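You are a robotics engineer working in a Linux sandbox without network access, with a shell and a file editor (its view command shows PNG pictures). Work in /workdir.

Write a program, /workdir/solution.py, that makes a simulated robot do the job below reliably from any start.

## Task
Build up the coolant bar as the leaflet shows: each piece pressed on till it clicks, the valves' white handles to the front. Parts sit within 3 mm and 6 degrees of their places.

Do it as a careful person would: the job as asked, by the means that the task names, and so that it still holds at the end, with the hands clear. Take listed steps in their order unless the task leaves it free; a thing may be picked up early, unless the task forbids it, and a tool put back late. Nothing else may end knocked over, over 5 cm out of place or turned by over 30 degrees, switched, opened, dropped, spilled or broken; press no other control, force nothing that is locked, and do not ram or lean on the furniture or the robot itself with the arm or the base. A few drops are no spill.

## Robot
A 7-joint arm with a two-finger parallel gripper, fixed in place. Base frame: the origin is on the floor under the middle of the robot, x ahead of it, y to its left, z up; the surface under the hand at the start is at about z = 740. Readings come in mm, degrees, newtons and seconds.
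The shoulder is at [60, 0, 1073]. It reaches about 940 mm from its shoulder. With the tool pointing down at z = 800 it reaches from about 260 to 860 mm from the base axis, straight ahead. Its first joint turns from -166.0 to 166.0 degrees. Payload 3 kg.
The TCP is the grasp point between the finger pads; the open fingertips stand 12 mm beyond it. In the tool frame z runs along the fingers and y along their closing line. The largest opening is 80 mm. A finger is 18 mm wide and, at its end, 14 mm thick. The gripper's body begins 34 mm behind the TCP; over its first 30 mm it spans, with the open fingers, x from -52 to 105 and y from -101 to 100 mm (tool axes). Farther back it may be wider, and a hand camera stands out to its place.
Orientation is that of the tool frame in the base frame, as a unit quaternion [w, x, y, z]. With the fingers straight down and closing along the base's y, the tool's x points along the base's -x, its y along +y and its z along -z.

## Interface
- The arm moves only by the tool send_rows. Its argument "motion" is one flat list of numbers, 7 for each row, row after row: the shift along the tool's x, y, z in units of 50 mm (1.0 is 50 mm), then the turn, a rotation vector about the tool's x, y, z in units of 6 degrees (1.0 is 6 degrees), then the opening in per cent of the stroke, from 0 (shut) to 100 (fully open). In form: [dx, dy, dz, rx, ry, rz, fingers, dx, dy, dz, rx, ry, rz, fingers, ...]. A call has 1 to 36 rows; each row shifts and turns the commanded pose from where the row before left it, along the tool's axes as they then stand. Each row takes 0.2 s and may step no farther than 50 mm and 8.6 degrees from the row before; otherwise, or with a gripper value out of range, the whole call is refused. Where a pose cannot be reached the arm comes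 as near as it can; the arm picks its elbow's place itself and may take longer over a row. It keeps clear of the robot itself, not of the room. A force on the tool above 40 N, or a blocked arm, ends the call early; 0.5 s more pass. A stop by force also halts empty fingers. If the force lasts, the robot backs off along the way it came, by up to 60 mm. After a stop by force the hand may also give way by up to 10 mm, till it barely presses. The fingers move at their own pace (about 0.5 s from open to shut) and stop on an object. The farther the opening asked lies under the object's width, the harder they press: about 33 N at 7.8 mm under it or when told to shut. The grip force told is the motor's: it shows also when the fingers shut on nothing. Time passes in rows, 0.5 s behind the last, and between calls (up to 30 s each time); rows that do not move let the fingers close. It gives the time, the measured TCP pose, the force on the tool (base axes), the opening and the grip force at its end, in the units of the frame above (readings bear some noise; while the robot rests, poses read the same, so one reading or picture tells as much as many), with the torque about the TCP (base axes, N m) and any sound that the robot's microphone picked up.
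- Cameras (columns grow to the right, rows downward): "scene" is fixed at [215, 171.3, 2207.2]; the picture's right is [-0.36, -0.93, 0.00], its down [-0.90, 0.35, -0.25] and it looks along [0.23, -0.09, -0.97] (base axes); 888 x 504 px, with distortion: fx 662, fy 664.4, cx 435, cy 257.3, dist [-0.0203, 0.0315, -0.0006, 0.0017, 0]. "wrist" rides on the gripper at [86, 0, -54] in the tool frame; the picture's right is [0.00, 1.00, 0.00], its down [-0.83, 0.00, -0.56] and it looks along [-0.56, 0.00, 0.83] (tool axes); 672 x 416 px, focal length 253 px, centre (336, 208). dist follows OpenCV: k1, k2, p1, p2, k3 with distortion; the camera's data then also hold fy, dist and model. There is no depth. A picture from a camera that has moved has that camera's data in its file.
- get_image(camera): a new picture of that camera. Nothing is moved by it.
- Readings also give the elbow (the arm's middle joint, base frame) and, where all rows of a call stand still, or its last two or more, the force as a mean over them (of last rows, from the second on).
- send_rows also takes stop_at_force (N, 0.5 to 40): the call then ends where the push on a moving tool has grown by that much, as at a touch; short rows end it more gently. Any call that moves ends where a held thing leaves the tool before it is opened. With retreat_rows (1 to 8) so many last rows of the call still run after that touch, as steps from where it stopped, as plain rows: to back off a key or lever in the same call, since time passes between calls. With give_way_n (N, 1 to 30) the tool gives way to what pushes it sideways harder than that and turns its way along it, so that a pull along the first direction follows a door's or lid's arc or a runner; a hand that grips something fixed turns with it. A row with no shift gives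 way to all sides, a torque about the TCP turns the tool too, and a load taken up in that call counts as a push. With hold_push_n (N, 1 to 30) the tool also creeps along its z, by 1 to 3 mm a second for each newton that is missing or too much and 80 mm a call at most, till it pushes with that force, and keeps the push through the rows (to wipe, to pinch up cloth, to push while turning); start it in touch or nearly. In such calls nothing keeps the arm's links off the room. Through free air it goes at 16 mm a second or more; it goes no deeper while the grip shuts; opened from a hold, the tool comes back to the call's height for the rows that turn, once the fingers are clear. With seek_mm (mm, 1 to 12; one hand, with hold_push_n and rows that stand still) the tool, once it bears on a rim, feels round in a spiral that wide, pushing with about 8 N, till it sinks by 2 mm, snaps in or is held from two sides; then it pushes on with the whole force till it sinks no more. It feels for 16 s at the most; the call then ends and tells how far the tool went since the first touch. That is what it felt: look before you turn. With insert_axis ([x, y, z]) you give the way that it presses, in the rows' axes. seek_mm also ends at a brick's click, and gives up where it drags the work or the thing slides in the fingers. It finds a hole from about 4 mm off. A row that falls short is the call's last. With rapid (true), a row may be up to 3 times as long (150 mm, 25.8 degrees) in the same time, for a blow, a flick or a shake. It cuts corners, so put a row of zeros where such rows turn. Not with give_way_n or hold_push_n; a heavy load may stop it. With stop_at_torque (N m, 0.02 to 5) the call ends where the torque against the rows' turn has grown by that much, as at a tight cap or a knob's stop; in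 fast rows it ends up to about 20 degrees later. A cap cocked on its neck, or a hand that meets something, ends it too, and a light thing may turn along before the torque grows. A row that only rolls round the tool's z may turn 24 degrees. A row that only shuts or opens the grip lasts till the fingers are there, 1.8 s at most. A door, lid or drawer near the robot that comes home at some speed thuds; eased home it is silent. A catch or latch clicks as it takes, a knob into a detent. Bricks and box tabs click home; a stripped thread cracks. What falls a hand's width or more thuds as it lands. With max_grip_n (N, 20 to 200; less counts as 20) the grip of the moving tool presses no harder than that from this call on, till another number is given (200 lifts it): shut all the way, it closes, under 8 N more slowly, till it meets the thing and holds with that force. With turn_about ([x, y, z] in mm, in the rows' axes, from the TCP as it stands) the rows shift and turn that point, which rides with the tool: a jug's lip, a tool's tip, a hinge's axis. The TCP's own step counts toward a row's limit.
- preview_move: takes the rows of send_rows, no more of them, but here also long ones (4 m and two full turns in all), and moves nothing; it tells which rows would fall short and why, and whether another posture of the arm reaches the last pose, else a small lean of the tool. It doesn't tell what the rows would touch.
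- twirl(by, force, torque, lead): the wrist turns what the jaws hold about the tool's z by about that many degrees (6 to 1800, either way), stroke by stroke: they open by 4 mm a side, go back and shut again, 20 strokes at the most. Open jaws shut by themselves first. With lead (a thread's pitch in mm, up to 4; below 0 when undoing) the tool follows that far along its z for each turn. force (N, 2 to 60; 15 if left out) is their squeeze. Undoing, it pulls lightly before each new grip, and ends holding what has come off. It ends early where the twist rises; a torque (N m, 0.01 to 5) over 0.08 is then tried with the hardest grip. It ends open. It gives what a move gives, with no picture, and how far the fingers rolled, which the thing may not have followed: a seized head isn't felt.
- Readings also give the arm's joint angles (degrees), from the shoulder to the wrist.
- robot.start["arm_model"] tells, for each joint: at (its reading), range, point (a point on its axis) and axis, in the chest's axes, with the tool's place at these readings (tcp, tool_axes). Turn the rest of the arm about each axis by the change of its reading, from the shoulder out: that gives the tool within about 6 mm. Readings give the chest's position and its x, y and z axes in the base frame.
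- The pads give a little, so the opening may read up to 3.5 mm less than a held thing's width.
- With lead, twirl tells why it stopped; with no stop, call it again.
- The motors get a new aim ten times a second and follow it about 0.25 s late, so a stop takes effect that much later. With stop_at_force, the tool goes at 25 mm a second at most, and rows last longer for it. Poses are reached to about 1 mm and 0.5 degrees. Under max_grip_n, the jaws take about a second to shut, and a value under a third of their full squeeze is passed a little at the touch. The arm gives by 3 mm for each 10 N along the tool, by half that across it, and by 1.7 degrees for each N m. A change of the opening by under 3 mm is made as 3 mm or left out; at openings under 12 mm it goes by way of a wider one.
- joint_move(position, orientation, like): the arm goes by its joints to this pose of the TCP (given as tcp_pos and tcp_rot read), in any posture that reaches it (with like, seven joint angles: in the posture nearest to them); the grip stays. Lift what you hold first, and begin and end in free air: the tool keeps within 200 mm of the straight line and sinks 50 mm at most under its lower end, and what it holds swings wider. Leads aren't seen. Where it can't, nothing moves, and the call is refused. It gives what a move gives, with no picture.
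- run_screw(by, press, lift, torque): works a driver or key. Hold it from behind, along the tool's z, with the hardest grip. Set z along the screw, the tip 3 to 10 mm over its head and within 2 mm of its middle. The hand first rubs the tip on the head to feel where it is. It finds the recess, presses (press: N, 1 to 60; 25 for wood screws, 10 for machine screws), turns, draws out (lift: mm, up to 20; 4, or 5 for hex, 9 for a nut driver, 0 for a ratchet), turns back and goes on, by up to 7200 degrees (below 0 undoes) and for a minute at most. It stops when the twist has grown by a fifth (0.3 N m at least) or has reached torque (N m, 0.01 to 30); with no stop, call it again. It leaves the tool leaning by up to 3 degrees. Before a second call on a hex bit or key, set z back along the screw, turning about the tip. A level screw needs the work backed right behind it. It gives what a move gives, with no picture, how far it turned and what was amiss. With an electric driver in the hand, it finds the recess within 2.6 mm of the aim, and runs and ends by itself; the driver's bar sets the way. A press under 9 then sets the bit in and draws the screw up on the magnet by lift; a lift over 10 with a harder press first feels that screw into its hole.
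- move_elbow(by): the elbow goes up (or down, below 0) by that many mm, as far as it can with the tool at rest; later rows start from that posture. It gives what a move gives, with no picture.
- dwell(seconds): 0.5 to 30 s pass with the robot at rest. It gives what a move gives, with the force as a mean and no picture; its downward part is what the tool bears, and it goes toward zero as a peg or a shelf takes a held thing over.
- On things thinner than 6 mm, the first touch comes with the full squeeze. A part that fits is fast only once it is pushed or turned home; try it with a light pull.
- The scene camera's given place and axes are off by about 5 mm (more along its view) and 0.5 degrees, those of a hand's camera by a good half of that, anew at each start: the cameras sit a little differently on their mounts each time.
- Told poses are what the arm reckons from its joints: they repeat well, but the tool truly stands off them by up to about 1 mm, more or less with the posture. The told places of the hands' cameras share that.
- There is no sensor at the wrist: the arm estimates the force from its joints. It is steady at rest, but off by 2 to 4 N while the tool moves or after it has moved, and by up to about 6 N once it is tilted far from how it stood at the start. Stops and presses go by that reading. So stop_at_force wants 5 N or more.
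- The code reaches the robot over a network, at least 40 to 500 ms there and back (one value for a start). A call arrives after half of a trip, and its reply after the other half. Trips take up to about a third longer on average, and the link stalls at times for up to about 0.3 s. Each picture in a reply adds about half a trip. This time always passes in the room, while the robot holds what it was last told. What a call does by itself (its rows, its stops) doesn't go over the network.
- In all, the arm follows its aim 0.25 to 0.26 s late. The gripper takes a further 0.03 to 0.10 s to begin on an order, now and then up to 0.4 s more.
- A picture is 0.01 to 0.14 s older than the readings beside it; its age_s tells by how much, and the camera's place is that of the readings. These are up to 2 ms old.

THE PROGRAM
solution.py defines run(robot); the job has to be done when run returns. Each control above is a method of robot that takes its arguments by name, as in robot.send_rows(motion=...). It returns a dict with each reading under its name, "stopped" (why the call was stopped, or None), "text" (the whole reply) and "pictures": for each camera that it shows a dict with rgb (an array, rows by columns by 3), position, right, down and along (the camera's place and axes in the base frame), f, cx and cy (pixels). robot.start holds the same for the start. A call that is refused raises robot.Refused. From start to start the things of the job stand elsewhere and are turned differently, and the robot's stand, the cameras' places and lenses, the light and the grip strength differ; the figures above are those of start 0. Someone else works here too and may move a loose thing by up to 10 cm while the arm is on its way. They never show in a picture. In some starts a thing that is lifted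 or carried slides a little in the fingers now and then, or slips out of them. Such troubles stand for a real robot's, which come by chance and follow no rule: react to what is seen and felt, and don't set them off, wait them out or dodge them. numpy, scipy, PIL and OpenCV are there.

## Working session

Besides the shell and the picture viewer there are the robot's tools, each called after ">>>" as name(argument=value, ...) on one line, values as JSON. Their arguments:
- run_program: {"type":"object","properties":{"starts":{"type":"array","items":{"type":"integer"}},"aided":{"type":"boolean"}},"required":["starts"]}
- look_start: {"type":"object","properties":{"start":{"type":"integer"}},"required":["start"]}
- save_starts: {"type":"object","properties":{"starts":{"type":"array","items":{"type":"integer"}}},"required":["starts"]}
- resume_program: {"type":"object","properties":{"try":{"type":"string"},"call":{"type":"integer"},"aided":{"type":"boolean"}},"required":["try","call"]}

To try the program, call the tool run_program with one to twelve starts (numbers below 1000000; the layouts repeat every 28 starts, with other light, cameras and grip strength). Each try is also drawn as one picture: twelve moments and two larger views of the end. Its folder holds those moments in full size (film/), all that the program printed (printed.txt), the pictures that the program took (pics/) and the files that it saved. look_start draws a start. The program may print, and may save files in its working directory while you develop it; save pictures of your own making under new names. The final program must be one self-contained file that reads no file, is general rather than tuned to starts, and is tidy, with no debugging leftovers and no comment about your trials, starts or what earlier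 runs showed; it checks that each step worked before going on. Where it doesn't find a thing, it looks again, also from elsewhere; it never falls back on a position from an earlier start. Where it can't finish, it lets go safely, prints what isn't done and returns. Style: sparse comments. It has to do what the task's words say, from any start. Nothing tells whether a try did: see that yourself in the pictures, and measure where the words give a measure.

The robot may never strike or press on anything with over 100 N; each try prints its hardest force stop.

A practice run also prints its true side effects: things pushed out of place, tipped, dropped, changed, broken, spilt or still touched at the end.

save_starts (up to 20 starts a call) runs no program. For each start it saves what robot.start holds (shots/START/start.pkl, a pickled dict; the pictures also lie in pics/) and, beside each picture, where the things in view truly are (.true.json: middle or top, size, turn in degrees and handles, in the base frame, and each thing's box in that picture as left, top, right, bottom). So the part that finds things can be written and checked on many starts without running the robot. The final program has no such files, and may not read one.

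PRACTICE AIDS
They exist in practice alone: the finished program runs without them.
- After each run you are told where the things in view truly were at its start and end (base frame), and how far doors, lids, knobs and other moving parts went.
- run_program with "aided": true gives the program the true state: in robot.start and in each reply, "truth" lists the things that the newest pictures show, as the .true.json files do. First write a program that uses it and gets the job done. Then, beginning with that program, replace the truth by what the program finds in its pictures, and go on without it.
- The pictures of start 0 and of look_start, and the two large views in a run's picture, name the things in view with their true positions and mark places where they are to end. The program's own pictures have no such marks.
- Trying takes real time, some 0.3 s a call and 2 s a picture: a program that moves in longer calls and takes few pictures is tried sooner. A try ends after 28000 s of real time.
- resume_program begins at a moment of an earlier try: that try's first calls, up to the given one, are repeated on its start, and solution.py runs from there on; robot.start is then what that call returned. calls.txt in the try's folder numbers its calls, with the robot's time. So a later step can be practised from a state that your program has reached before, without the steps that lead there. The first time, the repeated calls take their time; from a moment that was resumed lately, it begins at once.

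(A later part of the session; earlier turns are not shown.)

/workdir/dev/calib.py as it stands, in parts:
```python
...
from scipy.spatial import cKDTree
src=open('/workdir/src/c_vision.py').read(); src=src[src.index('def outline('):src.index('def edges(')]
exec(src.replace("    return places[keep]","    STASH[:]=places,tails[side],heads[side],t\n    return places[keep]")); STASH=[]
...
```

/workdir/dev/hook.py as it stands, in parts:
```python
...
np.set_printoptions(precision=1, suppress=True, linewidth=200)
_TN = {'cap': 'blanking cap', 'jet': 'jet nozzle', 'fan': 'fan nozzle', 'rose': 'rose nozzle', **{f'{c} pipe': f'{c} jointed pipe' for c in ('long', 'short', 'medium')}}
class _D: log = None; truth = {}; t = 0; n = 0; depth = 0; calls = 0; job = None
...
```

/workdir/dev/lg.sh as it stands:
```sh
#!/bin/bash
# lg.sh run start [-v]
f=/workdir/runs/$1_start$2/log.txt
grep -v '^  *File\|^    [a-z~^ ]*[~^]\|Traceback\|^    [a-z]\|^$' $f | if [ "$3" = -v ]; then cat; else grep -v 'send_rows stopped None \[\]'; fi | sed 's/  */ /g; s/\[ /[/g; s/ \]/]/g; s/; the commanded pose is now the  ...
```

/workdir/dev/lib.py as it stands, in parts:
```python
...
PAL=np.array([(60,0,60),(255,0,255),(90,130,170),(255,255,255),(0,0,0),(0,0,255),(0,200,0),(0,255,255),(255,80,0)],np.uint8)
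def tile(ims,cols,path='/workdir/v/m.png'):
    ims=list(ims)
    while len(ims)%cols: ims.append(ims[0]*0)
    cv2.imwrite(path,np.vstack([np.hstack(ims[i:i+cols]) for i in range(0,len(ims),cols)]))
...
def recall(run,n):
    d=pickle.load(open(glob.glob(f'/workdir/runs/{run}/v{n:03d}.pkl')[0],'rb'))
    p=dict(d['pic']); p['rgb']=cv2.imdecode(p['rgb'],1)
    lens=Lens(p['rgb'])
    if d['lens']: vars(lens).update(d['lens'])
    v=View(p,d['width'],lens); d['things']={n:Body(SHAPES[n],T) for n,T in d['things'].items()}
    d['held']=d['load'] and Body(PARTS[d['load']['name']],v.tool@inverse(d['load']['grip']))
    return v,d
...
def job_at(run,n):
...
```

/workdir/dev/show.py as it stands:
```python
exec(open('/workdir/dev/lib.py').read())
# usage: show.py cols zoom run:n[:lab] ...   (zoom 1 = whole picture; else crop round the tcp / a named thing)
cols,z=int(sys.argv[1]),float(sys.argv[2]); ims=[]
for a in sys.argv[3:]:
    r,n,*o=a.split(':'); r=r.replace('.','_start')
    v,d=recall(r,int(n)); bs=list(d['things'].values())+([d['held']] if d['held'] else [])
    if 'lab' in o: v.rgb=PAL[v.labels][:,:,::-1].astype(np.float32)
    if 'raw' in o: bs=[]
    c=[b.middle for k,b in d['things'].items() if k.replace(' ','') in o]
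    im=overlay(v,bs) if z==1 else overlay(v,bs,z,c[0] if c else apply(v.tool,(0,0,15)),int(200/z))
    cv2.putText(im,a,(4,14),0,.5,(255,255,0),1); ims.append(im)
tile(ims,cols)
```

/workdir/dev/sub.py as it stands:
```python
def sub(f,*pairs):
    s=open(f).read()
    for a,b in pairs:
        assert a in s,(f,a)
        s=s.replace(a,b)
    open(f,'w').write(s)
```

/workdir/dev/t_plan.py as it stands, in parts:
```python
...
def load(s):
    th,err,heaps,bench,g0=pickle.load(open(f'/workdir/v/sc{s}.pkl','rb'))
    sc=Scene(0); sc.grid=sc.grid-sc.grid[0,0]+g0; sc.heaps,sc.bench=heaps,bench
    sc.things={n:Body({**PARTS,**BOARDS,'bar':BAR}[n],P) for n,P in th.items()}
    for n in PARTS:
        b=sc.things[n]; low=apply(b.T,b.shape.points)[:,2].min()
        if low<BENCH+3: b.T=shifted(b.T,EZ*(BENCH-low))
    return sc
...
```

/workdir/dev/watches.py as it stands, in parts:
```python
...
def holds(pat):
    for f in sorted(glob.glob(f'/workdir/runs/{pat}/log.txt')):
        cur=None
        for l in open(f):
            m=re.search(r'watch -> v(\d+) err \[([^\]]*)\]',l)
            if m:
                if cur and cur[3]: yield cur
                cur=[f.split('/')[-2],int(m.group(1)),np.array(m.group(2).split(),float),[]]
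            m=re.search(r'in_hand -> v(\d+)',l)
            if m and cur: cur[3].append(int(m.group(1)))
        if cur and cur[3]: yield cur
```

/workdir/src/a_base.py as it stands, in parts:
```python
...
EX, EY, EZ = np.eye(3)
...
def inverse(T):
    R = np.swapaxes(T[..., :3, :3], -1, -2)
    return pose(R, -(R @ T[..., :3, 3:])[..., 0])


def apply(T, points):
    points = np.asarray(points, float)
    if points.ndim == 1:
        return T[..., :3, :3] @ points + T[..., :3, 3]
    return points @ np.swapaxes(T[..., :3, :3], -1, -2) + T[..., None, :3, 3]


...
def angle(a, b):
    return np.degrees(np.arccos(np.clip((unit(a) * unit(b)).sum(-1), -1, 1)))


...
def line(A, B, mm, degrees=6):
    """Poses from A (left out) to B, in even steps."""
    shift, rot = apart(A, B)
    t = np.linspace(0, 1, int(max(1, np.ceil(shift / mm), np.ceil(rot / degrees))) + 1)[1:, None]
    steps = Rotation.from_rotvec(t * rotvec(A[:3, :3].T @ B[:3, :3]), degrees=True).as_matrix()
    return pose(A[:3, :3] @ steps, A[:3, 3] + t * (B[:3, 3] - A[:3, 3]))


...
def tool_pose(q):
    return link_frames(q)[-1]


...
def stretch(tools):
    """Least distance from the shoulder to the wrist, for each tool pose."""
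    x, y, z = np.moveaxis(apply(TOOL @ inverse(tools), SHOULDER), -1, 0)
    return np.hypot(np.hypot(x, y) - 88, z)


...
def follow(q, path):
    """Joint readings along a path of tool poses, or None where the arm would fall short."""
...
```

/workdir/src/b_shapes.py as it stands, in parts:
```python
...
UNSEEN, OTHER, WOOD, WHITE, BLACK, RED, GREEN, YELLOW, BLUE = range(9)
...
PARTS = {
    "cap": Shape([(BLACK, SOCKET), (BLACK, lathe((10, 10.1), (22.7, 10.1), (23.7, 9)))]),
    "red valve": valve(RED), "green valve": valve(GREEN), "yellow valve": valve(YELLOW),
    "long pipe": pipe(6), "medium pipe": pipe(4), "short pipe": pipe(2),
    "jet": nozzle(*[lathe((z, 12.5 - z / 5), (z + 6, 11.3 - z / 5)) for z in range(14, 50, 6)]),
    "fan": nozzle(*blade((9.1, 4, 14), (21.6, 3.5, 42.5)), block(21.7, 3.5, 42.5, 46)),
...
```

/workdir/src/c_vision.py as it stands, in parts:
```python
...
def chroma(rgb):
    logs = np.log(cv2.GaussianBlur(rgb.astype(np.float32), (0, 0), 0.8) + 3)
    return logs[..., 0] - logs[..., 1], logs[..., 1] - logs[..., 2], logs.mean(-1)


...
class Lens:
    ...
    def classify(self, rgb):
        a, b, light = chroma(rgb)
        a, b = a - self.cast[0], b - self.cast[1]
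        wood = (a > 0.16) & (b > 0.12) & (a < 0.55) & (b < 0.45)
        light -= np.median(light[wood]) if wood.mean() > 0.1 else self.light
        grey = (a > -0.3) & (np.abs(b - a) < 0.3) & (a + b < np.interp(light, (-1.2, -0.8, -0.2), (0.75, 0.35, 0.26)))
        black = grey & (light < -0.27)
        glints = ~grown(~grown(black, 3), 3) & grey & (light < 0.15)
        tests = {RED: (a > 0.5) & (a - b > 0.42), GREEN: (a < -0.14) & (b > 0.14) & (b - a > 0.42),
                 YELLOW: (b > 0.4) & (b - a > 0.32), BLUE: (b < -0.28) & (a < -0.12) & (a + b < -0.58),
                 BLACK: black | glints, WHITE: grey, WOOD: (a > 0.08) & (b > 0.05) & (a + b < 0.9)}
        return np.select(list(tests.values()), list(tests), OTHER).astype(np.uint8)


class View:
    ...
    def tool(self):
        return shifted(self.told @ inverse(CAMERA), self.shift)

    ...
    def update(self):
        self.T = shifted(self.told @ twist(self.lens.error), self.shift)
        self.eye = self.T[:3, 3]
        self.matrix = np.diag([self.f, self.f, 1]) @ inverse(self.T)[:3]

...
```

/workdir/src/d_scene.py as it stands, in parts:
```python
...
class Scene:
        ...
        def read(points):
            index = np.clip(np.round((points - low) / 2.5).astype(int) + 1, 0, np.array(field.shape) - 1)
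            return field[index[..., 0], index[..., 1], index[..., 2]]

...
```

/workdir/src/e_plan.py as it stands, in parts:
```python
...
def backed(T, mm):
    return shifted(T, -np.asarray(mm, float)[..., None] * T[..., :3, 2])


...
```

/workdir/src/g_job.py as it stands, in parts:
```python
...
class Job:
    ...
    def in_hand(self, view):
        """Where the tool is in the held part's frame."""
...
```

```bash
cd /workdir && dev/lg.sh 014 3 -v | sed -n '/ 299 c183 mount/,/ 331 c213/p' | cut -c1-190 | grep -v 'in_hand\|anchor' | tail -22; dev/lg.sh 014 3 | grep -E 'TROUBLE|trim|mount|survey ->|take|stopped in' | cut -c1-150 | sed -n '24,60p' | cut -c1-110; python3 dev/show.py 4 3 014.3:37:greenvalve 014.3:39:greenvalve 014.3:40:greenvalve 014.3:41:greenvalve
```

```text
 299 c183 mount 
 311 c193 press tilt 63 dir [-0.8 0.4] q [23 56 18 76 39 85 -130] idle [-0.1 -1.1 -0.1]
 312 c194 send_rows stopped None [] [0.3 -0.1 11.9] [-0.9, -0.6, 0.3] 17.2
 313 c195 send_rows stopped None [] [0.1 -0.6 9.6] [-0.5, -1.7, 1.3] 17.2
 314 c196 send_rows stopped None [] [0.5 0.1 7.] [-0.1, -0.8, 0.7] 17.2
 315 c197 send_rows stopped None [] [-0.4 -0.2 5.1] [-0.4, -1.4, 2.5] 17.2
 316 c198 send_rows stopped None [] [-0.8 0.2 4.5] [-1.2, -2.3, 6.5] 17.2
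 317 c199 send_rows stopped None [] [-0.4 0.3 3.6] [-2.5, -1.9, 10.8] 17.2
 318 c200 send_rows stopped None [] [0.9 0.4 2.5] [-1.9, -2.6, 11.8] 17.2
 319 c201 send_rows stopped None [] [0.9 0.4 2.] [-1.9, -1.6, 15.0] 17.2
 320 c202 send_rows stopped None [] [0.5 0.5 2.] [-0.8, -2.5, 16.0] 17.2
 321 c203 send_rows stopped None [] [0.6 0.3 1.7] [-1.3, -1.5, 18.2] 17.2
 322 c204 send_rows stopped None ['heard: snap'] [0.4 0.4 -1.2] [0.5, 0.2, 17.3] 17.2
 323 c205 send_rows stopped None [] [0.4 0.4 -1.2] [1.3, 1.0, 1.4] 17.2
 323 c205 press -> True rot [0.2 0.2 -0.1]
 323 c206 fit_stack -> v37 n1 sh[62] shift[-0.3 0.1 -0.1] gre top[-2. 0.2] lean[-2.6 0.2] yaw0 m1.4 err [-0. 0.9 -0.7] tilt 2.6/2 yaw -1
 324 c208 fit_stack -> v38 n1 sh[55] shift[-0.6 0.2 -0.1] gre top[-2.7 -1.4] lean[-3.4 -1.8] yaw-0 m2.2 err [-1.8 1.6 -0.8] tilt 3.9/1 yaw -1
 325 c209 send_rows stopped None ['heard: pop'] [489.5 499.9 849.2] [-4.4, -0.4, 13.0] 17.2
 325 c210 fit_stack -> v39 n1 sh[39] shift[-0.6 0.1 0.3] gre top[0.8 0.2] lean[1. 0.2] yaw-0 m0.6 err [-2. 0.9 -6.8] tilt 1.1/4 yaw -2
 331 c213 true_up 6
 1078 c634 true_up TROUBLE the green valve is not on its ball
 1152 c682 survey -> v151 eye [-0.4 -2.9 0.3 -22.1 3.3 11.8] missing ['green valve'] 47s
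 1193 c690 true_up TROUBLE the green valve is not on its ball
 1267 c736 survey -> v165 eye [-0.4 -2.9 0.3 -22.1 3.3 11.8] missing ['green valve'] 40s
 1301 c744 true_up TROUBLE the green valve is not on its ball
 1373 c790 survey -> v179 eye [-0.4 -2.9 0.3 -22.1 3.3 11.8] missing ['green valve'] 41s
 1409 c798 trim green valve
 1443 c823 take green valve
 1472 c835 send_rows stopped stopped in row 6: the held thing left the tool [] [476.5 504.8 883.1] [0.1, -0.5,
 1472 c835 take TROUBLE a move was stopped: stopped in row 6: the held thing left the tool
 1547 c883 survey -> v199 eye [-0.4 -2.9 0.3 -22.1 3.3 11.8] missing ['green valve'] 40s
 1584 c891 true_up TROUBLE the green valve is not on its ball
 1654 c937 survey -> v213 eye [-0.4 -2.9 0.3 -22.1 3.3 11.8] missing ['green valve'] 40s
 1691 c945 take green valve
 1718 c959 mount 
 1752 c993 take medium pipe
 1773 c1006 mount 
 1811 c1041 trim medium pipe
 1850 c1069 trim medium pipe
 1887 c1099 take long pipe
 1912 c1113 mount 
 1962 c1156 take short pipe
 1980 c1169 mount 
 2023 c1208 take fan
 2043 c1222 mount 
 2086 c1259 trim fan
 2120 c1287 trim green valve
 2169 c1316 trim fan
 2182 c1325 trim TROUBLE the fingers met something on their way to the fan
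 2182 c1325 true_up TROUBLE the fingers met something on their way to the fan
 2221 c1353 survey -> v284 eye [-0.4 -2.9 0.3 -22.1 3.3 11.8] missing [] 4s
 2234 c1361 trim green valve
 2279 c1391 trim fan
 2311 c1418 trim fan
 2341 c1441 take rose
 2363 c1455 mount 
 2400 c1493 take jet
```

View /workdir/v/m.png

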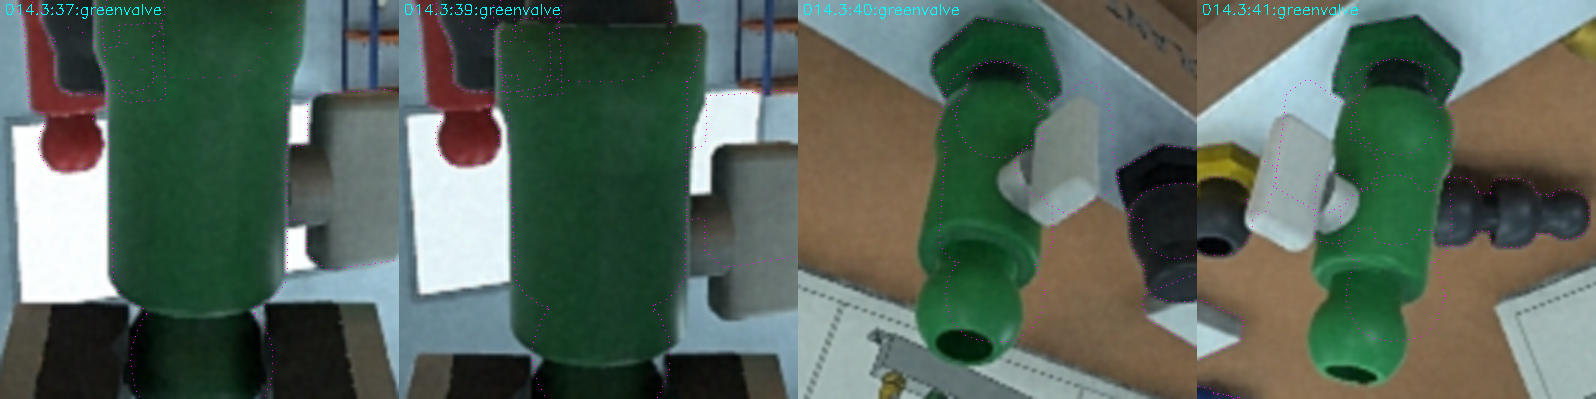

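```bash
cd /workdir && grep -h -o "heard: [a-z, ]*" runs/01[1-4]_start*/log.txt | sort | uniq -c; grep -B1 "pop" runs/01[1-4]_start*/log.txt | sed 's/  */ /g; s/runs\///; s/\/log.txt//' | cut -c1-190; echo; for s in 9 11 10 3 12; do dev/lg.sh 014 $s -v | grep -B4 'stopped stopped in row.*left the tool' | grep -E 'plan|close_on|left the|watch' | sed 's/stopped stopped//' | cut -c1-120 | sed "s/^/$s:/"; done
```

```text
      1 heard: pop
    145 heard: snap
      3 heard: thud
014_start3- 324 c208 fit_stack -> v38 n1 sh[55] shift[-0.6 0.2 -0.1] gre top[-2.7 -1.4] lean[-3.4 -1.8] yaw-0 m2.2 err [-1.8 1.6 -0.8] tilt 3.9/1 yaw -1
014_start3: 325 c209 send_rows stopped None ['heard: pop'] [489.5 499.9 849.2] [-4.4, -0.4, 13.0] 17.2

9: 123 c56 watch -> v13 err [-0.1 1.2 -0.4] tilt 90.0/90
9: 123 c56 plan -> short pipe c10.2(3.6,1.1) lean131 z1 w25/36 tilt41 1s
9: 131 c62 close_on -> w 25.0 F [0.9 -1.1 1.5]
9: 132 c63 send_rows  in row 7: the held thing left the tool [] [770.2 -489.5 811.3] [1.2, -0.8, -1.6] 0.0
9: 740 c494 watch -> v82 err [-0.6 1.1 -0.3] tilt 90.0/90
9: 740 c494 plan -> medium pipe c7.1(0.4,2.1) lean90 z6 w25/36 tilt7 2s
9: 749 c500 close_on -> w 24.7 F [-1.5 -2.2 0.9]
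9: 751 c501 send_rows  in row 6: the held thing left the tool [] [653.6 -182.6 820.6] [-0.3, -1.1, -1.1] 0.0
11: 354 c174 plan -> rose c5.8(0.4,1.1) lean-112 z3 w25/36 tilt68 0s
11: 362 c180 close_on -> w 25.2 F [-2.2 -0.7 2.]
11: 374 c187 send_rows  in row 5: the held thing left the tool [] [380.4 384.1 779.9] [-1.9, 0.4, 2.6] 0.0
3: 1460 c830 watch -> v187 err [0.5 1.2 -0.6] tilt 4.7/5 yaw -1
3: 1460 c830 plan -> green valve c-1.0(0.4,0.4) lean0 z31 w22/33 tilt5 4s
3: 1470 c834 close_on -> w 22.0 F [0. 0.3 -1.9]
3: 1472 c835 send_rows  in row 6: the held thing left the tool [] [476.5 504.8 883.1] [0.1, -0.5, -1.4] 0.0
12: 480 c192 watch -> v37 err [0.7 0.3 -0.1] tilt 105.0/104
12: 480 c192 plan -> jet c3.6(0.8,0.8) lean-105 z8 w25/36 tilt7 1s
12: 491 c198 close_on -> w 24.6 F [-0.2 -0.7 -0.9]
12: 493 c199 send_rows  in row 6: the held thing left the tool [] [595.3 463. 814.2] [-1.3, -0.3, -2.3] 0.0
```

```bash
cd /workdir && dev/lg.sh 014 1 | grep -B3 -m1 'TROUBLE.*reached' | cut -c1-420;  dev/lg.sh 014 1 | tail -12 | cut -c1-420 | grep -i 'jet'; echo; dev/lg.sh 014 5 -v | grep -E -B3 'TROUBLE' | grep -v 'true_up TROUBLE\|^--\|fit_stack' | cut -c1-170 | head -30
```

```text
 1208 c665 fit_stack -> v115 n2 sh[76 99 77] shift[0.2 0.3 -0.2] 
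 1208 c665 trim green valve
 1208 c665 plan -> green valve None 13s
 1208 c665 trim TROUBLE the green valve can't be reached to set it right
 2024 c1092 fit_stack -> v196 n2 sh[74 98 97] shift[0.2 0. -0.2] red top[-0.2 -0.3] lean[-0.2 -0.3] yaw-2 m0.6 err [0.4 0.1 -1.] tilt 0.4/0 yaw -1 | lon top[-0.9 -0.3] lean[-0.3 0.] m0.3 err [0.1 0.3 -0.1] tilt 0.3/0 | jet top[-1.8 -0.7] lean[-1.4 -0.7] m0.9 err [-0.1 0.1 -1.4] tilt 1.6/2
 2059 c1112 END ['cap', 'fan', 'green valve', 'jet', 'long pipe', 'medium pipe', 'red valve', 'rose', 'short pipe', 'yellow valve']

 80 c46 take yellow valve
 119 c53 watch -> v13 err [0.2 0.8 -0.5] tilt 93.0/93
 119 c53 plan -> yellow valve c1.9(0.3,1.1) lean-90 z7 w25/36 tilt3 1s
 126 c58 take TROUBLE the fingers met something on their way to the yellow valve
 126 c58 relocate TROUBLE the fingers met something on their way to the yellow valve
 504 c313 mount TROUBLE the arm fell short
 504 c313 recover 
 504 c313 withdraw 
 505 c314 withdraw TROUBLE the arm fell short
 505 c314 recover TROUBLE the arm fell short
 505 c314 recover 
 505 c314 withdraw 
 506 c315 withdraw TROUBLE the arm fell short
 506 c315 recover TROUBLE the arm fell short
 506 c315 recover 
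 506 c315 withdraw 
 506 c316 withdraw TROUBLE the arm fell short
 506 c316 recover TROUBLE the arm fell short
```

```bash
cd /workdir && cat > dev/t_z.py <<'E'
exec(open('/workdir/dev/lib.py').read())
import re
for r in sorted(glob.glob('/workdir/runs/'+sys.argv[1])):
    fs=sorted(glob.glob(r+'/v*.pkl')); T={}
    for f in fs[-12:]: T.update(pickle.load(open(f,'rb'))['truth'])
    print(r[-11:],[(k.split()[0][:3],T[k]['centre'][2],T[k]['tilt']) for k in ('red valve','long jointed pipe','jet nozzle','fan nozzle','rose nozzle') if k in T])
E
python3 dev/t_z.py '01[34]*'; dev/lg.sh 014 1 -v | sed -n '/take jet/,$p' | grep -v 'None \[\]' | grep -v 'in_hand\|anchor\|plan' | sed 's/red top.*| jet/jet/' | cut -c1-150 | sed -n '1,16p'; dev/lg.sh 014 5 -v | grep -B14 -m1 'mount TROUBLE' | cut -c1-150; grep -n . runs/014_start5/calls.txt | sed -n '311,318p' | cut -c1-200
```

```text
/013_start0 [('red', 819.0, 0), ('lon', 906.0, 0), ('jet', 989.0, 2), ('fan', 902.0, 0), ('ros', 940.0, 0)]
/013_start4 [('red', 819.0, 0), ('lon', 906.0, 0), ('jet', 990.0, 1), ('fan', 904.0, 0), ('ros', 941.0, 1)]
/013_start6 [('red', 819.0, 1), ('lon', 906.0, 1), ('jet', 990.0, 1), ('fan', 749.0, 108), ('ros', 940.0, 1)]
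/013_start7 [('red', 819.0, 0), ('lon', 906.0, 0), ('jet', 990.0, 1), ('fan', 902.0, 1), ('ros', 941.0, 1)]
/014_start1 [('red', 820.0, 0), ('lon', 906.0, 0), ('jet', 992.0, 2), ('fan', 902.0, 1), ('ros', 940.0, 0)]
014_start10 [('red', 819.0, 0), ('lon', 906.0, 0), ('jet', 989.0, 1), ('fan', 902.0, 1), ('ros', 941.0, 1)]
014_start11 [('red', 820.0, 0), ('lon', 907.0, 0), ('jet', 990.0, 2), ('fan', 902.0, 0), ('ros', 941.0, 1)]
014_start12 [('red', 820.0, 0), ('lon', 907.0, 0), ('jet', 751.0, 109), ('fan', 901.0, 2), ('ros', 940.0, 0)]
/014_start3 [('red', 819.0, 0), ('lon', 906.0, 0), ('jet', 989.0, 1), ('fan', 902.0, 0), ('ros', 941.0, 1)]
/014_start5 [('red', 819.0, 0), ('lon', 906.0, 0), ('jet', 990.0, 1), ('fan', 902.0, 0), ('ros', 940.0, 0)]
/014_start8 [('red', 819.0, 0), ('lon', 906.0, 0), ('jet', 990.0, 0), ('fan', 902.0, 1), ('ros', 941.0, 2)]
/014_start9 [('red', 819.0, 0), ('lon', 906.0, 0), ('jet', 989.0, 1), ('fan', 902.0, 1), ('ros', 941.0, 1)]
 1737 c933 take jet
 1750 c940 watch -> v170 err [0.2 -0.5 -0.1] tilt 105.0/105
 1762 c946 close_on -> w 24.5 F [1.4 -1.7 -1.4]
 1764 c947 mount 
 1779 c956 press tilt 68 dir [-0.5 0.8] q [-9 29 8 101 49 96 -138] idle [2.5 3.1 -0.8]
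 1794 c967 send_rows stopped None ['heard: snap'] [-0.2 0.3 -1.4] [3.5, 3.2, 18.8] 24.2
 1796 c968 press -> True rot [0.3 -0.1 -0.2]
 1796 c969 fit_stack -> v173 n1 sh[0 57 1] shift[0.1 -0. -0.6] jet top[-3.2 -4.2] lean[-1.2 -2.2] m2.7 err [3.9 -9.4 1.3] tilt 2.5/29
 1802 c972 true_up 5
 1818 c981 fit_stack -> v175 n2 sh[80 99 64] shift[0. 0.1 -0.3] jet top[-16. -8.4] lean[-20.3 -9.3] m6.7 err [1.9 -1.8 -0.] tilt 22.9/28
 1818 c981 fit_stack -> v175 n2 sh[84 97 97] shift[0.1 0. -0.5] jet top[-18. -11.6] lean[-23.5 -13.9] m8.4 err [0.3 -0.8 -0.5] tilt 28.4/28
 1818 c981 fit_stack -> v175 n2 sh[84 99 95] shift[-0.1 0.1 -0.4] 
 1818 c981 trim long pipe
 1854 c994 close_on -> w 24.8 F [1.7 -0.1 -0.9]
 1855 c996 fit_stack -> v177 n1 sh[92 57 42] shift[0.9 -0.4 -0.3] jet top[-15.6 -12.2] lean[-22.8 -16.5] m8.7 err [-1.6 0. -2.3] tilt 29.5/27
 1857 c998 fit_stack -> v178 n1 sh[95 62 39] shift[0.9 -0.2 -0.] jet top[-14.9 -15.6] lean[-22.4 -23.2] m10.1 err [-4.8 0.4 -3.3] tilt 34.2/27
 486 c295 send_rows stopped None [] [-0. -0.6 8.2] [-0.3, 1.0, -1.4] 17.3
 487 c296 send_rows stopped None [] [0.1 -0.2 6.6] [0.7, 0.4, 0.3] 17.3
 488 c297 send_rows stopped None [] [-0. 0.2 5.] [0.6, -1.5, 3.5] 17.4
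 489 c298 send_rows stopped None [] [-0.1 0.1 4.2] [-1.3, -3.3, 6.7] 17.4
 490 c299 send_rows stopped None [] [0.1 0. 3.7] [-2.2, -2.4, 10.3] 17.4
 491 c300 send_rows stopped None [] [0.3 0.5 2.4] [-1.2, -0.6, 12.9] 17.4
 492 c301 send_rows stopped None [] [0.3 0.8 2.1] [-1.2, -1.7, 15.3] 17.4
 493 c302 send_rows stopped None [] [0.4 0.8 1.6] [-0.4, -1.2, 17.8] 17.4
 494 c303 send_rows stopped None ['heard: snap'] [0.4 0.2 -1.1] [0.3, 1.3, 13.8] 17.4
 496 c304 send_rows stopped None [] [-0. 0.3 -1.1] [2.7, 2.1, -3.3] 17.4
 496 c304 press -> True rot [0.1 -0.6 0.]
 496 c305 fit_stack -> v52 n1 sh[68] shift[-0.3 0.1 -0.5] gre top[-2.4 -0.5] lean[-3.1 -0.6] yaw-0 m1.8 err [-0.3 0.7 0.] tilt 3.2/2 yaw -1
 497 c307 fit_stack -> v53 n1 sh[60] shift[0.1 0.1 -0.4] gre top[-1.6 -0.6] lean[-2. -0.7] yaw-0 m1.2 err [0. 0.3 -0.9] tilt 2.1/1 yaw -1
 498 c309 fit_stack -> v54 n1 sh[57] shift[-0.5 0.1 0.2] gre top[-0.2 -0.7] lean[-0.3 -0.8] yaw-0 m0.5 err [-0.5 0.8 -0.8] tilt 0.9/3 yaw -1
 504 c313 mount TROUBLE the arm fell short
311:311 500.5 s send_rows
312:312 501.9 s send_rows
313:313 503.8 s send_rows
314:314 504.6 s send_rows
315:315 505.7 s send_rows
316:316 506.5 s send_rows
317:317 507.9 s send_rows
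318:318 509.8 s joint_move
```

```bash
cd /workdir && python3 dev/show.py 4 4 014.1:172:longpipe:raw 014.1:173:jet 014.1:195:jet 014.1:196:jet; python3 - <<'E'
exec(open('/workdir/dev/lib.py').read())
for r,rng,nm in (('014_start1',range(172,197),'jet nozzle'),('013_start4',range(100,300),'fan nozzle')):
    last=None
    for n in rng:
        try: d=pickle.load(open(f'/workdir/runs/{r}/v{n:03d}.pkl','rb'))
        except: break
        t=d['truth'].get(nm)
        if t and t['centre'][2]>880 and (t['centre'][2],t['tilt'])!=last: last=(t['centre'][2],t['tilt']); print(n,last,end='; ')
    print()
E
dev/lg.sh 014 1 -v | sed -n '/1779 c956/,/press ->/p' | cut -c1-100 | sed 's/send_rows stopped None//'; dev/lg.sh 014 1 -v | grep -A3 '1750 c940 watch' | cut -c1-120 | grep plan; dev/lg.sh 014 1 -v | sed -n '/1764 c947/,/1779/p' | cut -c1-130
```

```text
172 (1011.0, 32); 173 (988.0, 29); 174 (988.0, 28); 177 (989.0, 27); 183 (992.0, 0); 184 (992.0, 2); 188 (992.0, 0); 189 (992.0, 1); 190 (991.0, 5); 191 (992.0, 2); 
139 (962.0, 3); 140 (926.0, 3); 141 (900.0, 32); 142 (900.0, 31); 145 (901.0, 28); 146 (901.0, 27); 152 (901.0, 29); 156 (904.0, 1); 160 (904.0, 0); 161 (904.0, 7); 162 (903.0, 9); 166 (904.0, 0); 
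 1779 c956 press tilt 68 dir [-0.5 0.8] q [-9 29 8 101 49 96 -138] idle [2.5 3.1 -0.8]
 1780 c957  [] [-0.1 -0. 11.7] [2.6, 3.6, -0.9] 24.2
 1782 c958  [] [0. 0.2 8.6] [2.8, 3.1, -1.5] 24.2
 1783 c959  [] [0.2 -0. 6.7] [3.0, 3.8, -0.8] 24.2
 1785 c960  [] [0.4 -0.3 4.1] [3.3, 3.8, -1.0] 24.2
 1786 c961  [] [-0.4 -0.2 2.3] [3.1, 3.3, 2.2] 24.2
 1787 c962  [] [0.1 -0.1 2.3] [3.0, 4.0, 6.8] 24.2
 1789 c963  [] [0. 0.7 1.1] [3.7, 3.9, 11.8] 24.2
 1790 c964  [] [0.5 0.1 0.6] [3.5, 4.6, 14.0] 24.2
 1792 c965  [] [0.2 -0. 0.4] [3.8, 4.3, 16.6] 24.2
 1793 c966  [] [0.1 -0.2 0.1] [3.9, 4.4, 19.1] 24.2
 1794 c967  ['heard: snap'] [-0.2 0.3 -1.4] [3.5, 3.2, 18.8] 24.2
 1796 c968  [] [-0.1 -0.5 -1.2] [3.8, 3.3, -1.8] 24.2
 1796 c968 press -> True rot [0.3 -0.1 -0.2]
 1750 c940 plan -> jet c2.6(0.4,1.1) lean-68 z9 w25/36 tilt38 1s
 1764 c947 mount 
 1773 c952 in_hand -> v171 moved [0. -0. 0.] [0. 0. 0.] err [7.3 -14.1 2.] tilt 0.0/32
 1775 c954 in_hand -> v172 moved [0. -0. 0.] [-0. -0. 0.] err [7.6 -14.3 2.3] tilt 0.1/32
 1775 c954 anchor -> [0.2 0.2 -0.8]
 1779 c956 press tilt 68 dir [-0.5 0.8] q [-9 29 8 101 49 96 -138] idle [2.5 3.1 -0.8]
```

View /workdir/v/m.png

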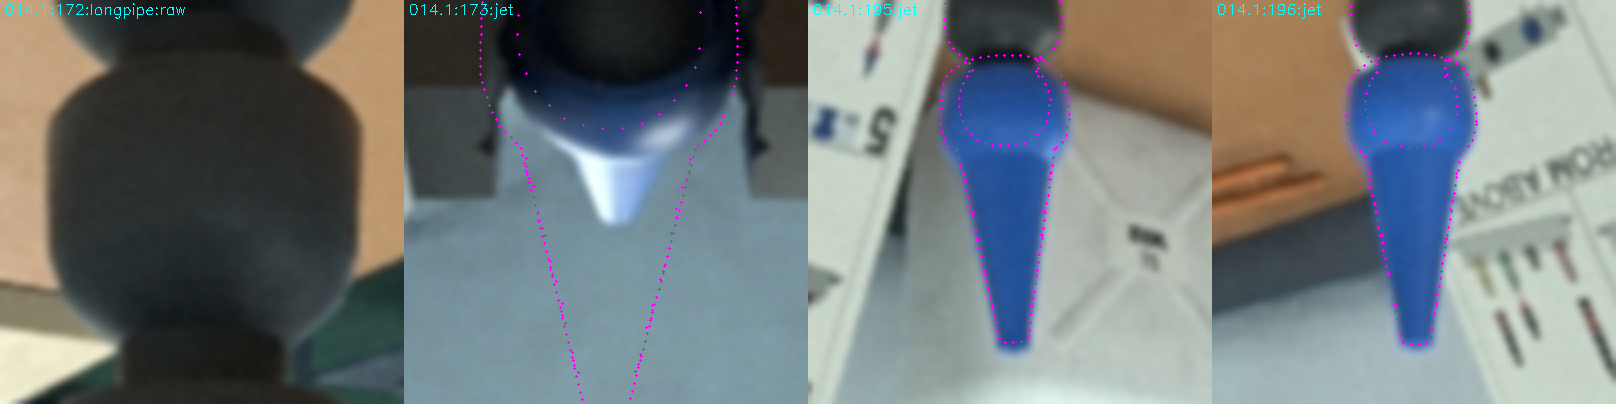

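```bash
cd /workdir && dev/lg.sh 014 5 -v | sed -n '/ 119 c53 plan/,/ 126 c58 take/p' | cut -c1-50,170-300; dev/lg.sh 014 5 -v | grep ' c29[0-9] press' | cut -c1-120;  dev/lg.sh 014 3 -v | grep -B2 '2182 c1325 trim TROUBLE' | cut -c1-100,170-300; python3 dev/show.py 4 2 014.1:171 014.1:171:lab 014.5:13:yellowvalve 014.5:54; python3 - <<'E'
exec(open('/workdir/dev/lib.py').read())
for n in (54,55): 
    v,d=recall('014_start5',n); print(d['q'],stretch(tool_pose(d['q'])))
v,d=recall('014_start5',54); T=tool_pose(d['q']); print(follow(d['q'],line(T,backed(T,115),20)))
E
```

```text
 119 c53 plan -> yellow valve c1.9(0.3,1.1) lean-9
 126 c58 take TROUBLE the fingers met something on
 484 c293 press tilt 61 dir [-0.8 0.4] q [9 54 19 78 31 92 -137] idle [-1. 1.6 0.]
 2169 c1316 plan -> fan c0.9(0.3,0.3) lean7 z37 w8/19 tilt24 1s
 2178 c1321 anchor -> [0. 0.3 -0.1]
 2182 c1325 trim TROUBLE the fingers met something on their way to the fan
[   9.1   58.9   17.9   72.9   32.    96.3 -137.3] 658.4189779221351
[ 21.5 -11.4  11.9 130.5   2.6  60.8 -13. ] 447.1303808642342
None
```

View /workdir/v/m.png

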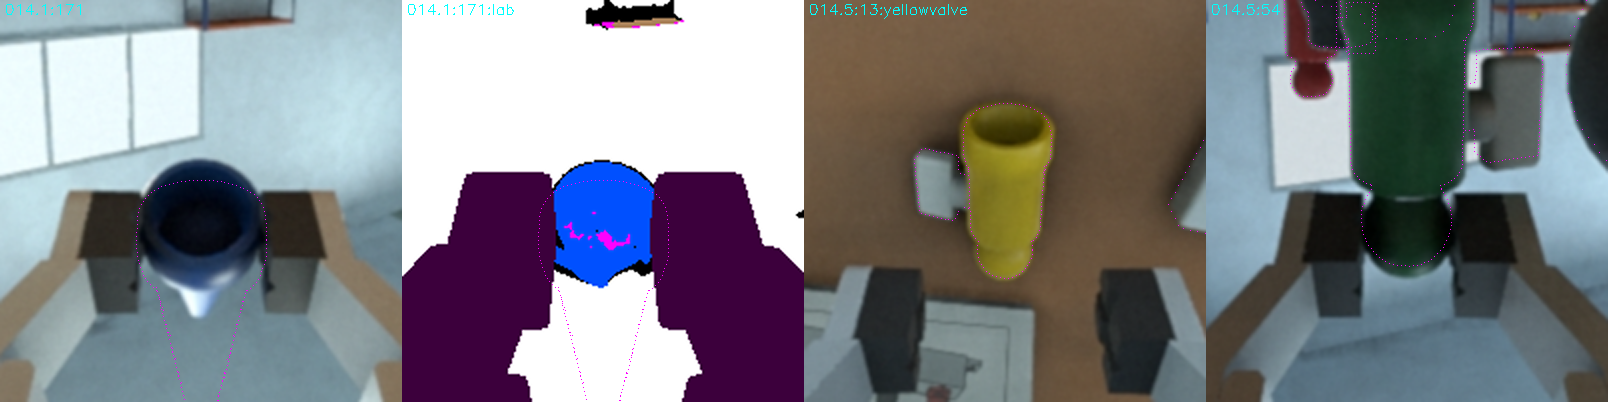

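```bash
cd /workdir && cat > dev/t_hand2.py <<'E'
exec(open('/workdir/dev/lib.py').read())
import re
TN={'cap':'blanking cap','jet':'jet nozzle','fan':'fan nozzle','rose':'rose nozzle',**{f'{c} pipe':f'{c} jointed pipe' for c in ('long','short','medium')}}
N=0; t0=time.time()
for r in sorted(glob.glob('/workdir/runs/'+sys.argv[1])):
    run=r.split('/')[-1]
    for n in map(int,re.findall(r'in_hand -> v(\d+)',open(r+'/log.txt').read())):
        j,v,d=job_at(run,n); L=j.load; t=d['truth'].get(TN.get(L.name,L.name))
        if not t: continue
        shares=[]; _a=adjust
        def adjust(*a,**k):
            o=_a(*a,**k); shares.append(round(o[0],2)); return o
        try: g=j.in_hand(v)
        except Trouble as e: g=None
        adjust=_a; N+=1
        P=PARTS[L.name].points
        def err(g):
            T=v.tool@inverse(g); return np.linalg.norm(apply(T,(P.min(0)+P.max(0))/2)-t['centre']),abs(angle(T[:3,2],EZ)-t['tilt'])
        e0=err(L.grip); e=err(g) if g is not None else (-1,-1)
        if e[0]>2.6 or e[1]>5 or g is None or shares[0]<0.4 or e0[1]>8: print(run[1:].replace('_start','.'),n,L.name,'before %.1f %.0f'%e0,'after %.1f %.0f'%e,shares[0],max(shares))
print(N,time.time()-t0)
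E
OMP_NUM_THREADS=1 python3 dev/t_hand2.py '01[34]*'
```

```text
13.0 88 fan before 0.8 6 after 1.0 6 0.39 0.39
13.0 127 jet before 1.6 2 after 1.1 2 0.36 0.39
13.4 139 fan before 3.0 3 after 4.3 3 0.36 0.36
13.4 140 fan before 3.8 3 after 4.8 3 0.37 0.37
13.4 180 jet before 3.0 6 after 2.7 6 0.44 0.44
13.4 181 jet before 0.9 6 after 1.1 6 0.61 0.61
13.6 40 red valve before 4.7 2 after 4.9 1 0.74 0.74
13.6 41 red valve before 4.7 1 after 5.1 1 0.84 0.84
13.6 166 jet before 8.3 6 after 4.9 6 0.19 0.69
13.6 167 jet before 2.4 6 after 12.2 6 0.24 0.74
13.6 168 jet before 0.4 6 after 0.2 6 0.52 0.52
13.7 84 fan before 3.2 2 after 3.4 2 0.67 0.67
13.7 85 fan before 2.7 2 after 2.7 2 0.42 0.42
13.7 93 rose before 3.2 3 after 3.4 3 0.55 0.6
13.7 94 rose before 3.1 2 after 2.9 2 0.33 0.33
13.7 120 jet before 4.0 0 after 4.0 0 0.13 0.3
14.1 171 jet before 16.0 32 after 16.0 32 0.08 0.08
14.1 172 jet before 16.4 32 after 16.4 32 0.12 0.41
14.10 74 fan before 0.8 0 after 0.8 0 0.13 0.22
14.10 102 jet before 1.4 1 after 1.4 1 0.21 0.31
14.10 103 jet before 1.7 1 after 1.7 1 0.13 0.31
14.11 115 fan before 1.4 1 after 2.8 1 0.45 0.45
14.11 116 fan before 2.6 1 after 3.8 1 0.73 0.73
14.5 51 green valve before 2.2 2 after 2.8 2 0.74 0.74
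14.5 71 yellow valve before 1.2 1 after 1.4 0 0.37 0.37
14.5 111 fan before 1.0 4 after 0.9 4 0.34 0.34
14.5 147 jet before 1.1 0 after 1.6 0 0.35 0.43
14.5 148 jet before 2.3 0 after 2.8 0 0.36 0.36
14.8 31 green valve before 2.0 1 after 3.0 0 0.41 0.41
14.9 104 long pipe before 2.5 1 after 2.6 1 0.98 0.98
14.9 143 jet before 0.9 1 after 0.9 1 0.16 0.17
14.9 144 jet before 1.7 1 after 1.7 1 0.27 0.38
266 31.847752571105957
```

```bash
cd /workdir && python3 dev/show.py 4 2 014.10:74 014.10:102 014.9:143 013.6:167 013.7:120 013.4:140 014.11:116 014.1:172; for s in 013.4 013.6 013.7 014.1 014.3 014.5 014.8 014.9 014.10 014.11 014.12; do dev/lg.sh ${s%.*} ${s#*.} | grep -A1 'watch' | grep -E 'plan -> (jet|fan)' | awk '{printf "%s %s %s %s | ", $5,$7,$8,$10}'; echo $s; done
```

```text
fan lean-105 z4 tilt15 | fan lean-60 z8 tilt50 | jet lean-68 z9 tilt43 | 013.4
fan lean-105 z4 tilt8 | fan lean-82 z7 tilt30 | jet lean-68 z8 tilt36 | 013.6
jet lean-105 z5 tilt5 | fan lean-60 z10 tilt46 | jet lean-68 z8 tilt37 | 013.7
fan lean-105 z5 tilt1 | fan lean-82 z7 tilt21 | jet lean-68 z9 tilt38 | 014.1
fan lean-60 z11 tilt44 | jet lean-128 z3 tilt23 | jet lean-60 z10 tilt45 | 014.3
fan lean-60 z10 tilt41 | jet lean128 z3 tilt22 | jet lean-60 z10 tilt45 | 014.5
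fan lean-98 z5 tilt10 | jet lean-105 z4 tilt14 | fan lean-82 z7 tilt22 | jet lean-68 z9 tilt38 | 014.8
fan lean-105 z5 tilt1 | fan lean-60 z11 tilt44 | jet lean-68 z9 tilt38 | 014.9
fan lean-90 z7 tilt16 | jet lean-68 z9 tilt37 | 014.10
fan lean75 z9 tilt30 | jet lean-60 z10 tilt28 | 014.11
jet lean-105 z8 tilt7 | fan lean-90 z7 tilt16 | 014.12
```

View /workdir/v/m.png

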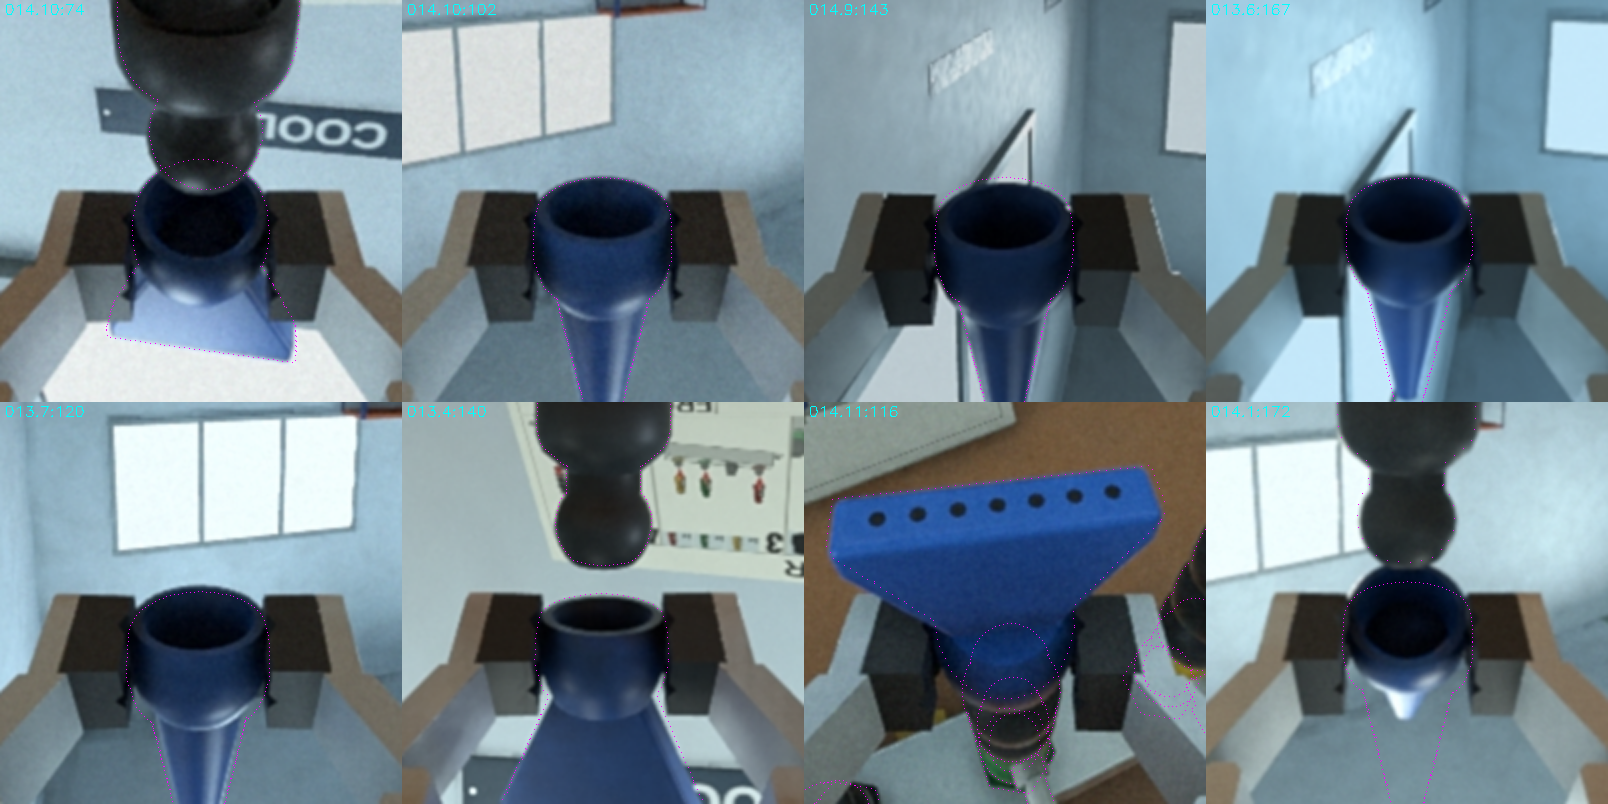

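```bash
cd /workdir && cat > dev/t_lab.py <<'E'
exec(open('/workdir/dev/lib.py').read())
ims=[]
for a_ in '014.10:74 014.10:102 014.9:143 013.6:167 013.7:120 013.4:140 014.5:147 014.1:172'.split():
    r,n=a_.split(':'); v,d=recall(r.replace('.','_start'),int(n))
    a,b,l=chroma(cv2.imdecode(d['pic']['rgb'],1)); a-=v.lens.cast[0]; b-=v.lens.cast[1]
    im=PAL[v.labels].copy(); im[(b<-0.17)&(b-a<-0.13)&(v.labels!=BLUE)&(v.labels!=UNSEEN)]=(255,255,0); im[(b<-0.1)&(b-a<-0.08)&~((b<-0.17)&(b-a<-0.13))&(v.labels!=BLUE)&(v.labels!=UNSEEN)]=(0,160,255)
    ims.append(im[200:400,236:436]); 
tile([cv2.resize(i,None,fx=1.5,fy=1.5,interpolation=0) for i in ims],4)
E
python3 dev/t_lab.py
```

```text
(no output)
```

View /workdir/v/m.png

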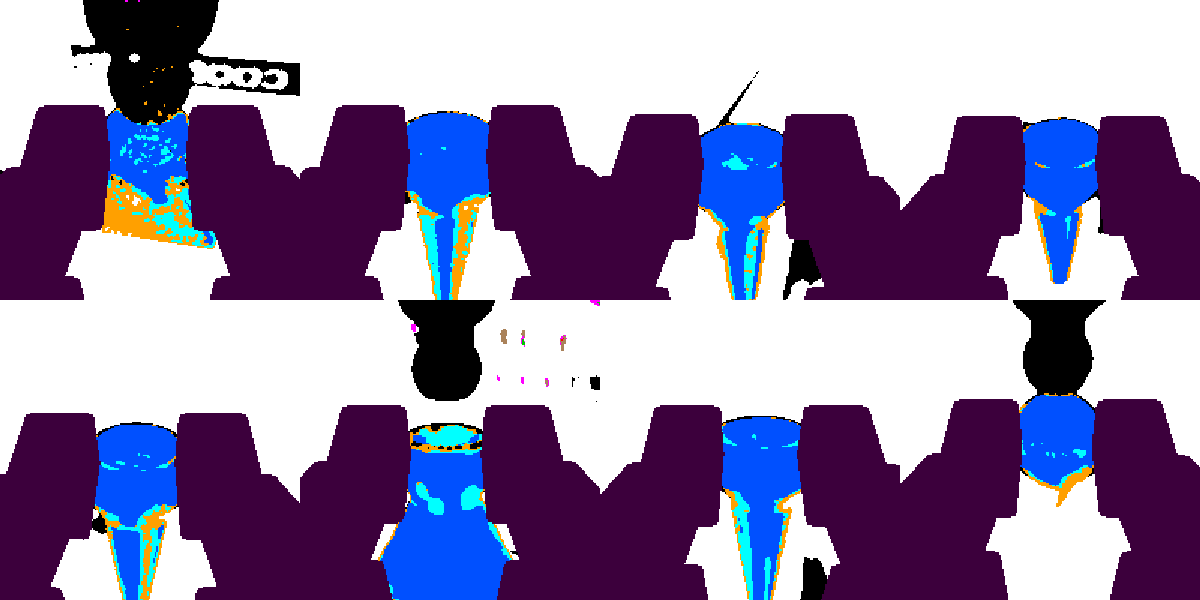

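```bash
cd /workdir && cat dev/sub.py; python3 - <<'E'
exec(open('dev/sub.py').read())
sub('src/c_vision.py',('''        tests = {RED: (a > 0.5) & (a - b > 0.42), GREEN: (a < -0.14) & (b > 0.14) & (b - a > 0.42),
                 YELLOW: (b > 0.4) & (b - a > 0.32), BLUE: (b < -0.28) & (a < -0.12) & (a + b < -0.58),
''','''        blue, sheen = (b < -0.28) & (a < -0.12) & (a + b < -0.58), (b < -0.1) & (b - a < -0.08)
        tests = {RED: (a > 0.5) & (a - b > 0.42), GREEN: (a < -0.14) & (b > 0.14) & (b - a > 0.42),
                 YELLOW: (b > 0.4) & (b - a > 0.32), BLUE: ndimage.binary_dilation(blue, iterations=40, mask=sheen),
'''))
E
OMP_NUM_THREADS=1 python3 dev/t_hand2.py '01[34]*'
```

```text
def sub(f,*pairs):
    s=open(f).read()
    for a,b in pairs:
        assert a in s,(f,a)
        s=s.replace(a,b)
    open(f,'w').write(s)
13.0 88 fan before 0.8 6 after 0.7 6 0.59 0.59
13.4 139 fan before 3.0 3 after 3.1 3 0.76 0.76
13.4 140 fan before 3.8 3 after 3.9 3 0.82 0.82
13.4 180 jet before 3.0 6 after 2.4 6 0.52 0.52
13.4 181 jet before 0.9 6 after 1.1 6 0.69 0.69
13.6 40 red valve before 4.7 2 after 4.9 1 0.74 0.74
13.6 41 red valve before 4.7 1 after 5.1 1 0.84 0.84
13.6 166 jet before 8.3 6 after 8.3 6 0.22 0.4
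13.6 167 jet before 2.4 6 after 2.1 6 0.43 0.61
13.6 168 jet before 0.4 6 after 0.2 6 0.54 0.69
13.7 84 fan before 3.2 2 after 3.4 2 0.98 0.98
13.7 85 fan before 2.7 2 after 2.7 2 0.89 0.89
13.7 93 rose before 3.2 3 after 3.3 3 0.8 0.8
13.7 94 rose before 3.1 2 after 3.0 2 0.71 0.71
13.7 120 jet before 4.0 0 after 3.5 0 0.49 0.59
14.1 171 jet before 16.0 32 after 16.0 32 0.2 0.53
14.1 172 jet before 16.4 32 after 1.2 1 0.14 0.57
14.11 115 fan before 1.4 1 after 3.0 1 0.71 0.71
14.11 116 fan before 2.6 1 after 3.4 1 0.78 0.78
14.5 51 green valve before 2.2 2 after 2.8 2 0.74 0.74
14.5 71 yellow valve before 1.2 1 after 1.4 0 0.37 0.37
14.8 31 green valve before 2.0 1 after 3.0 0 0.41 0.41
14.9 104 long pipe before 2.5 1 after 2.6 1 0.98 0.98
266 34.94475865364075
```

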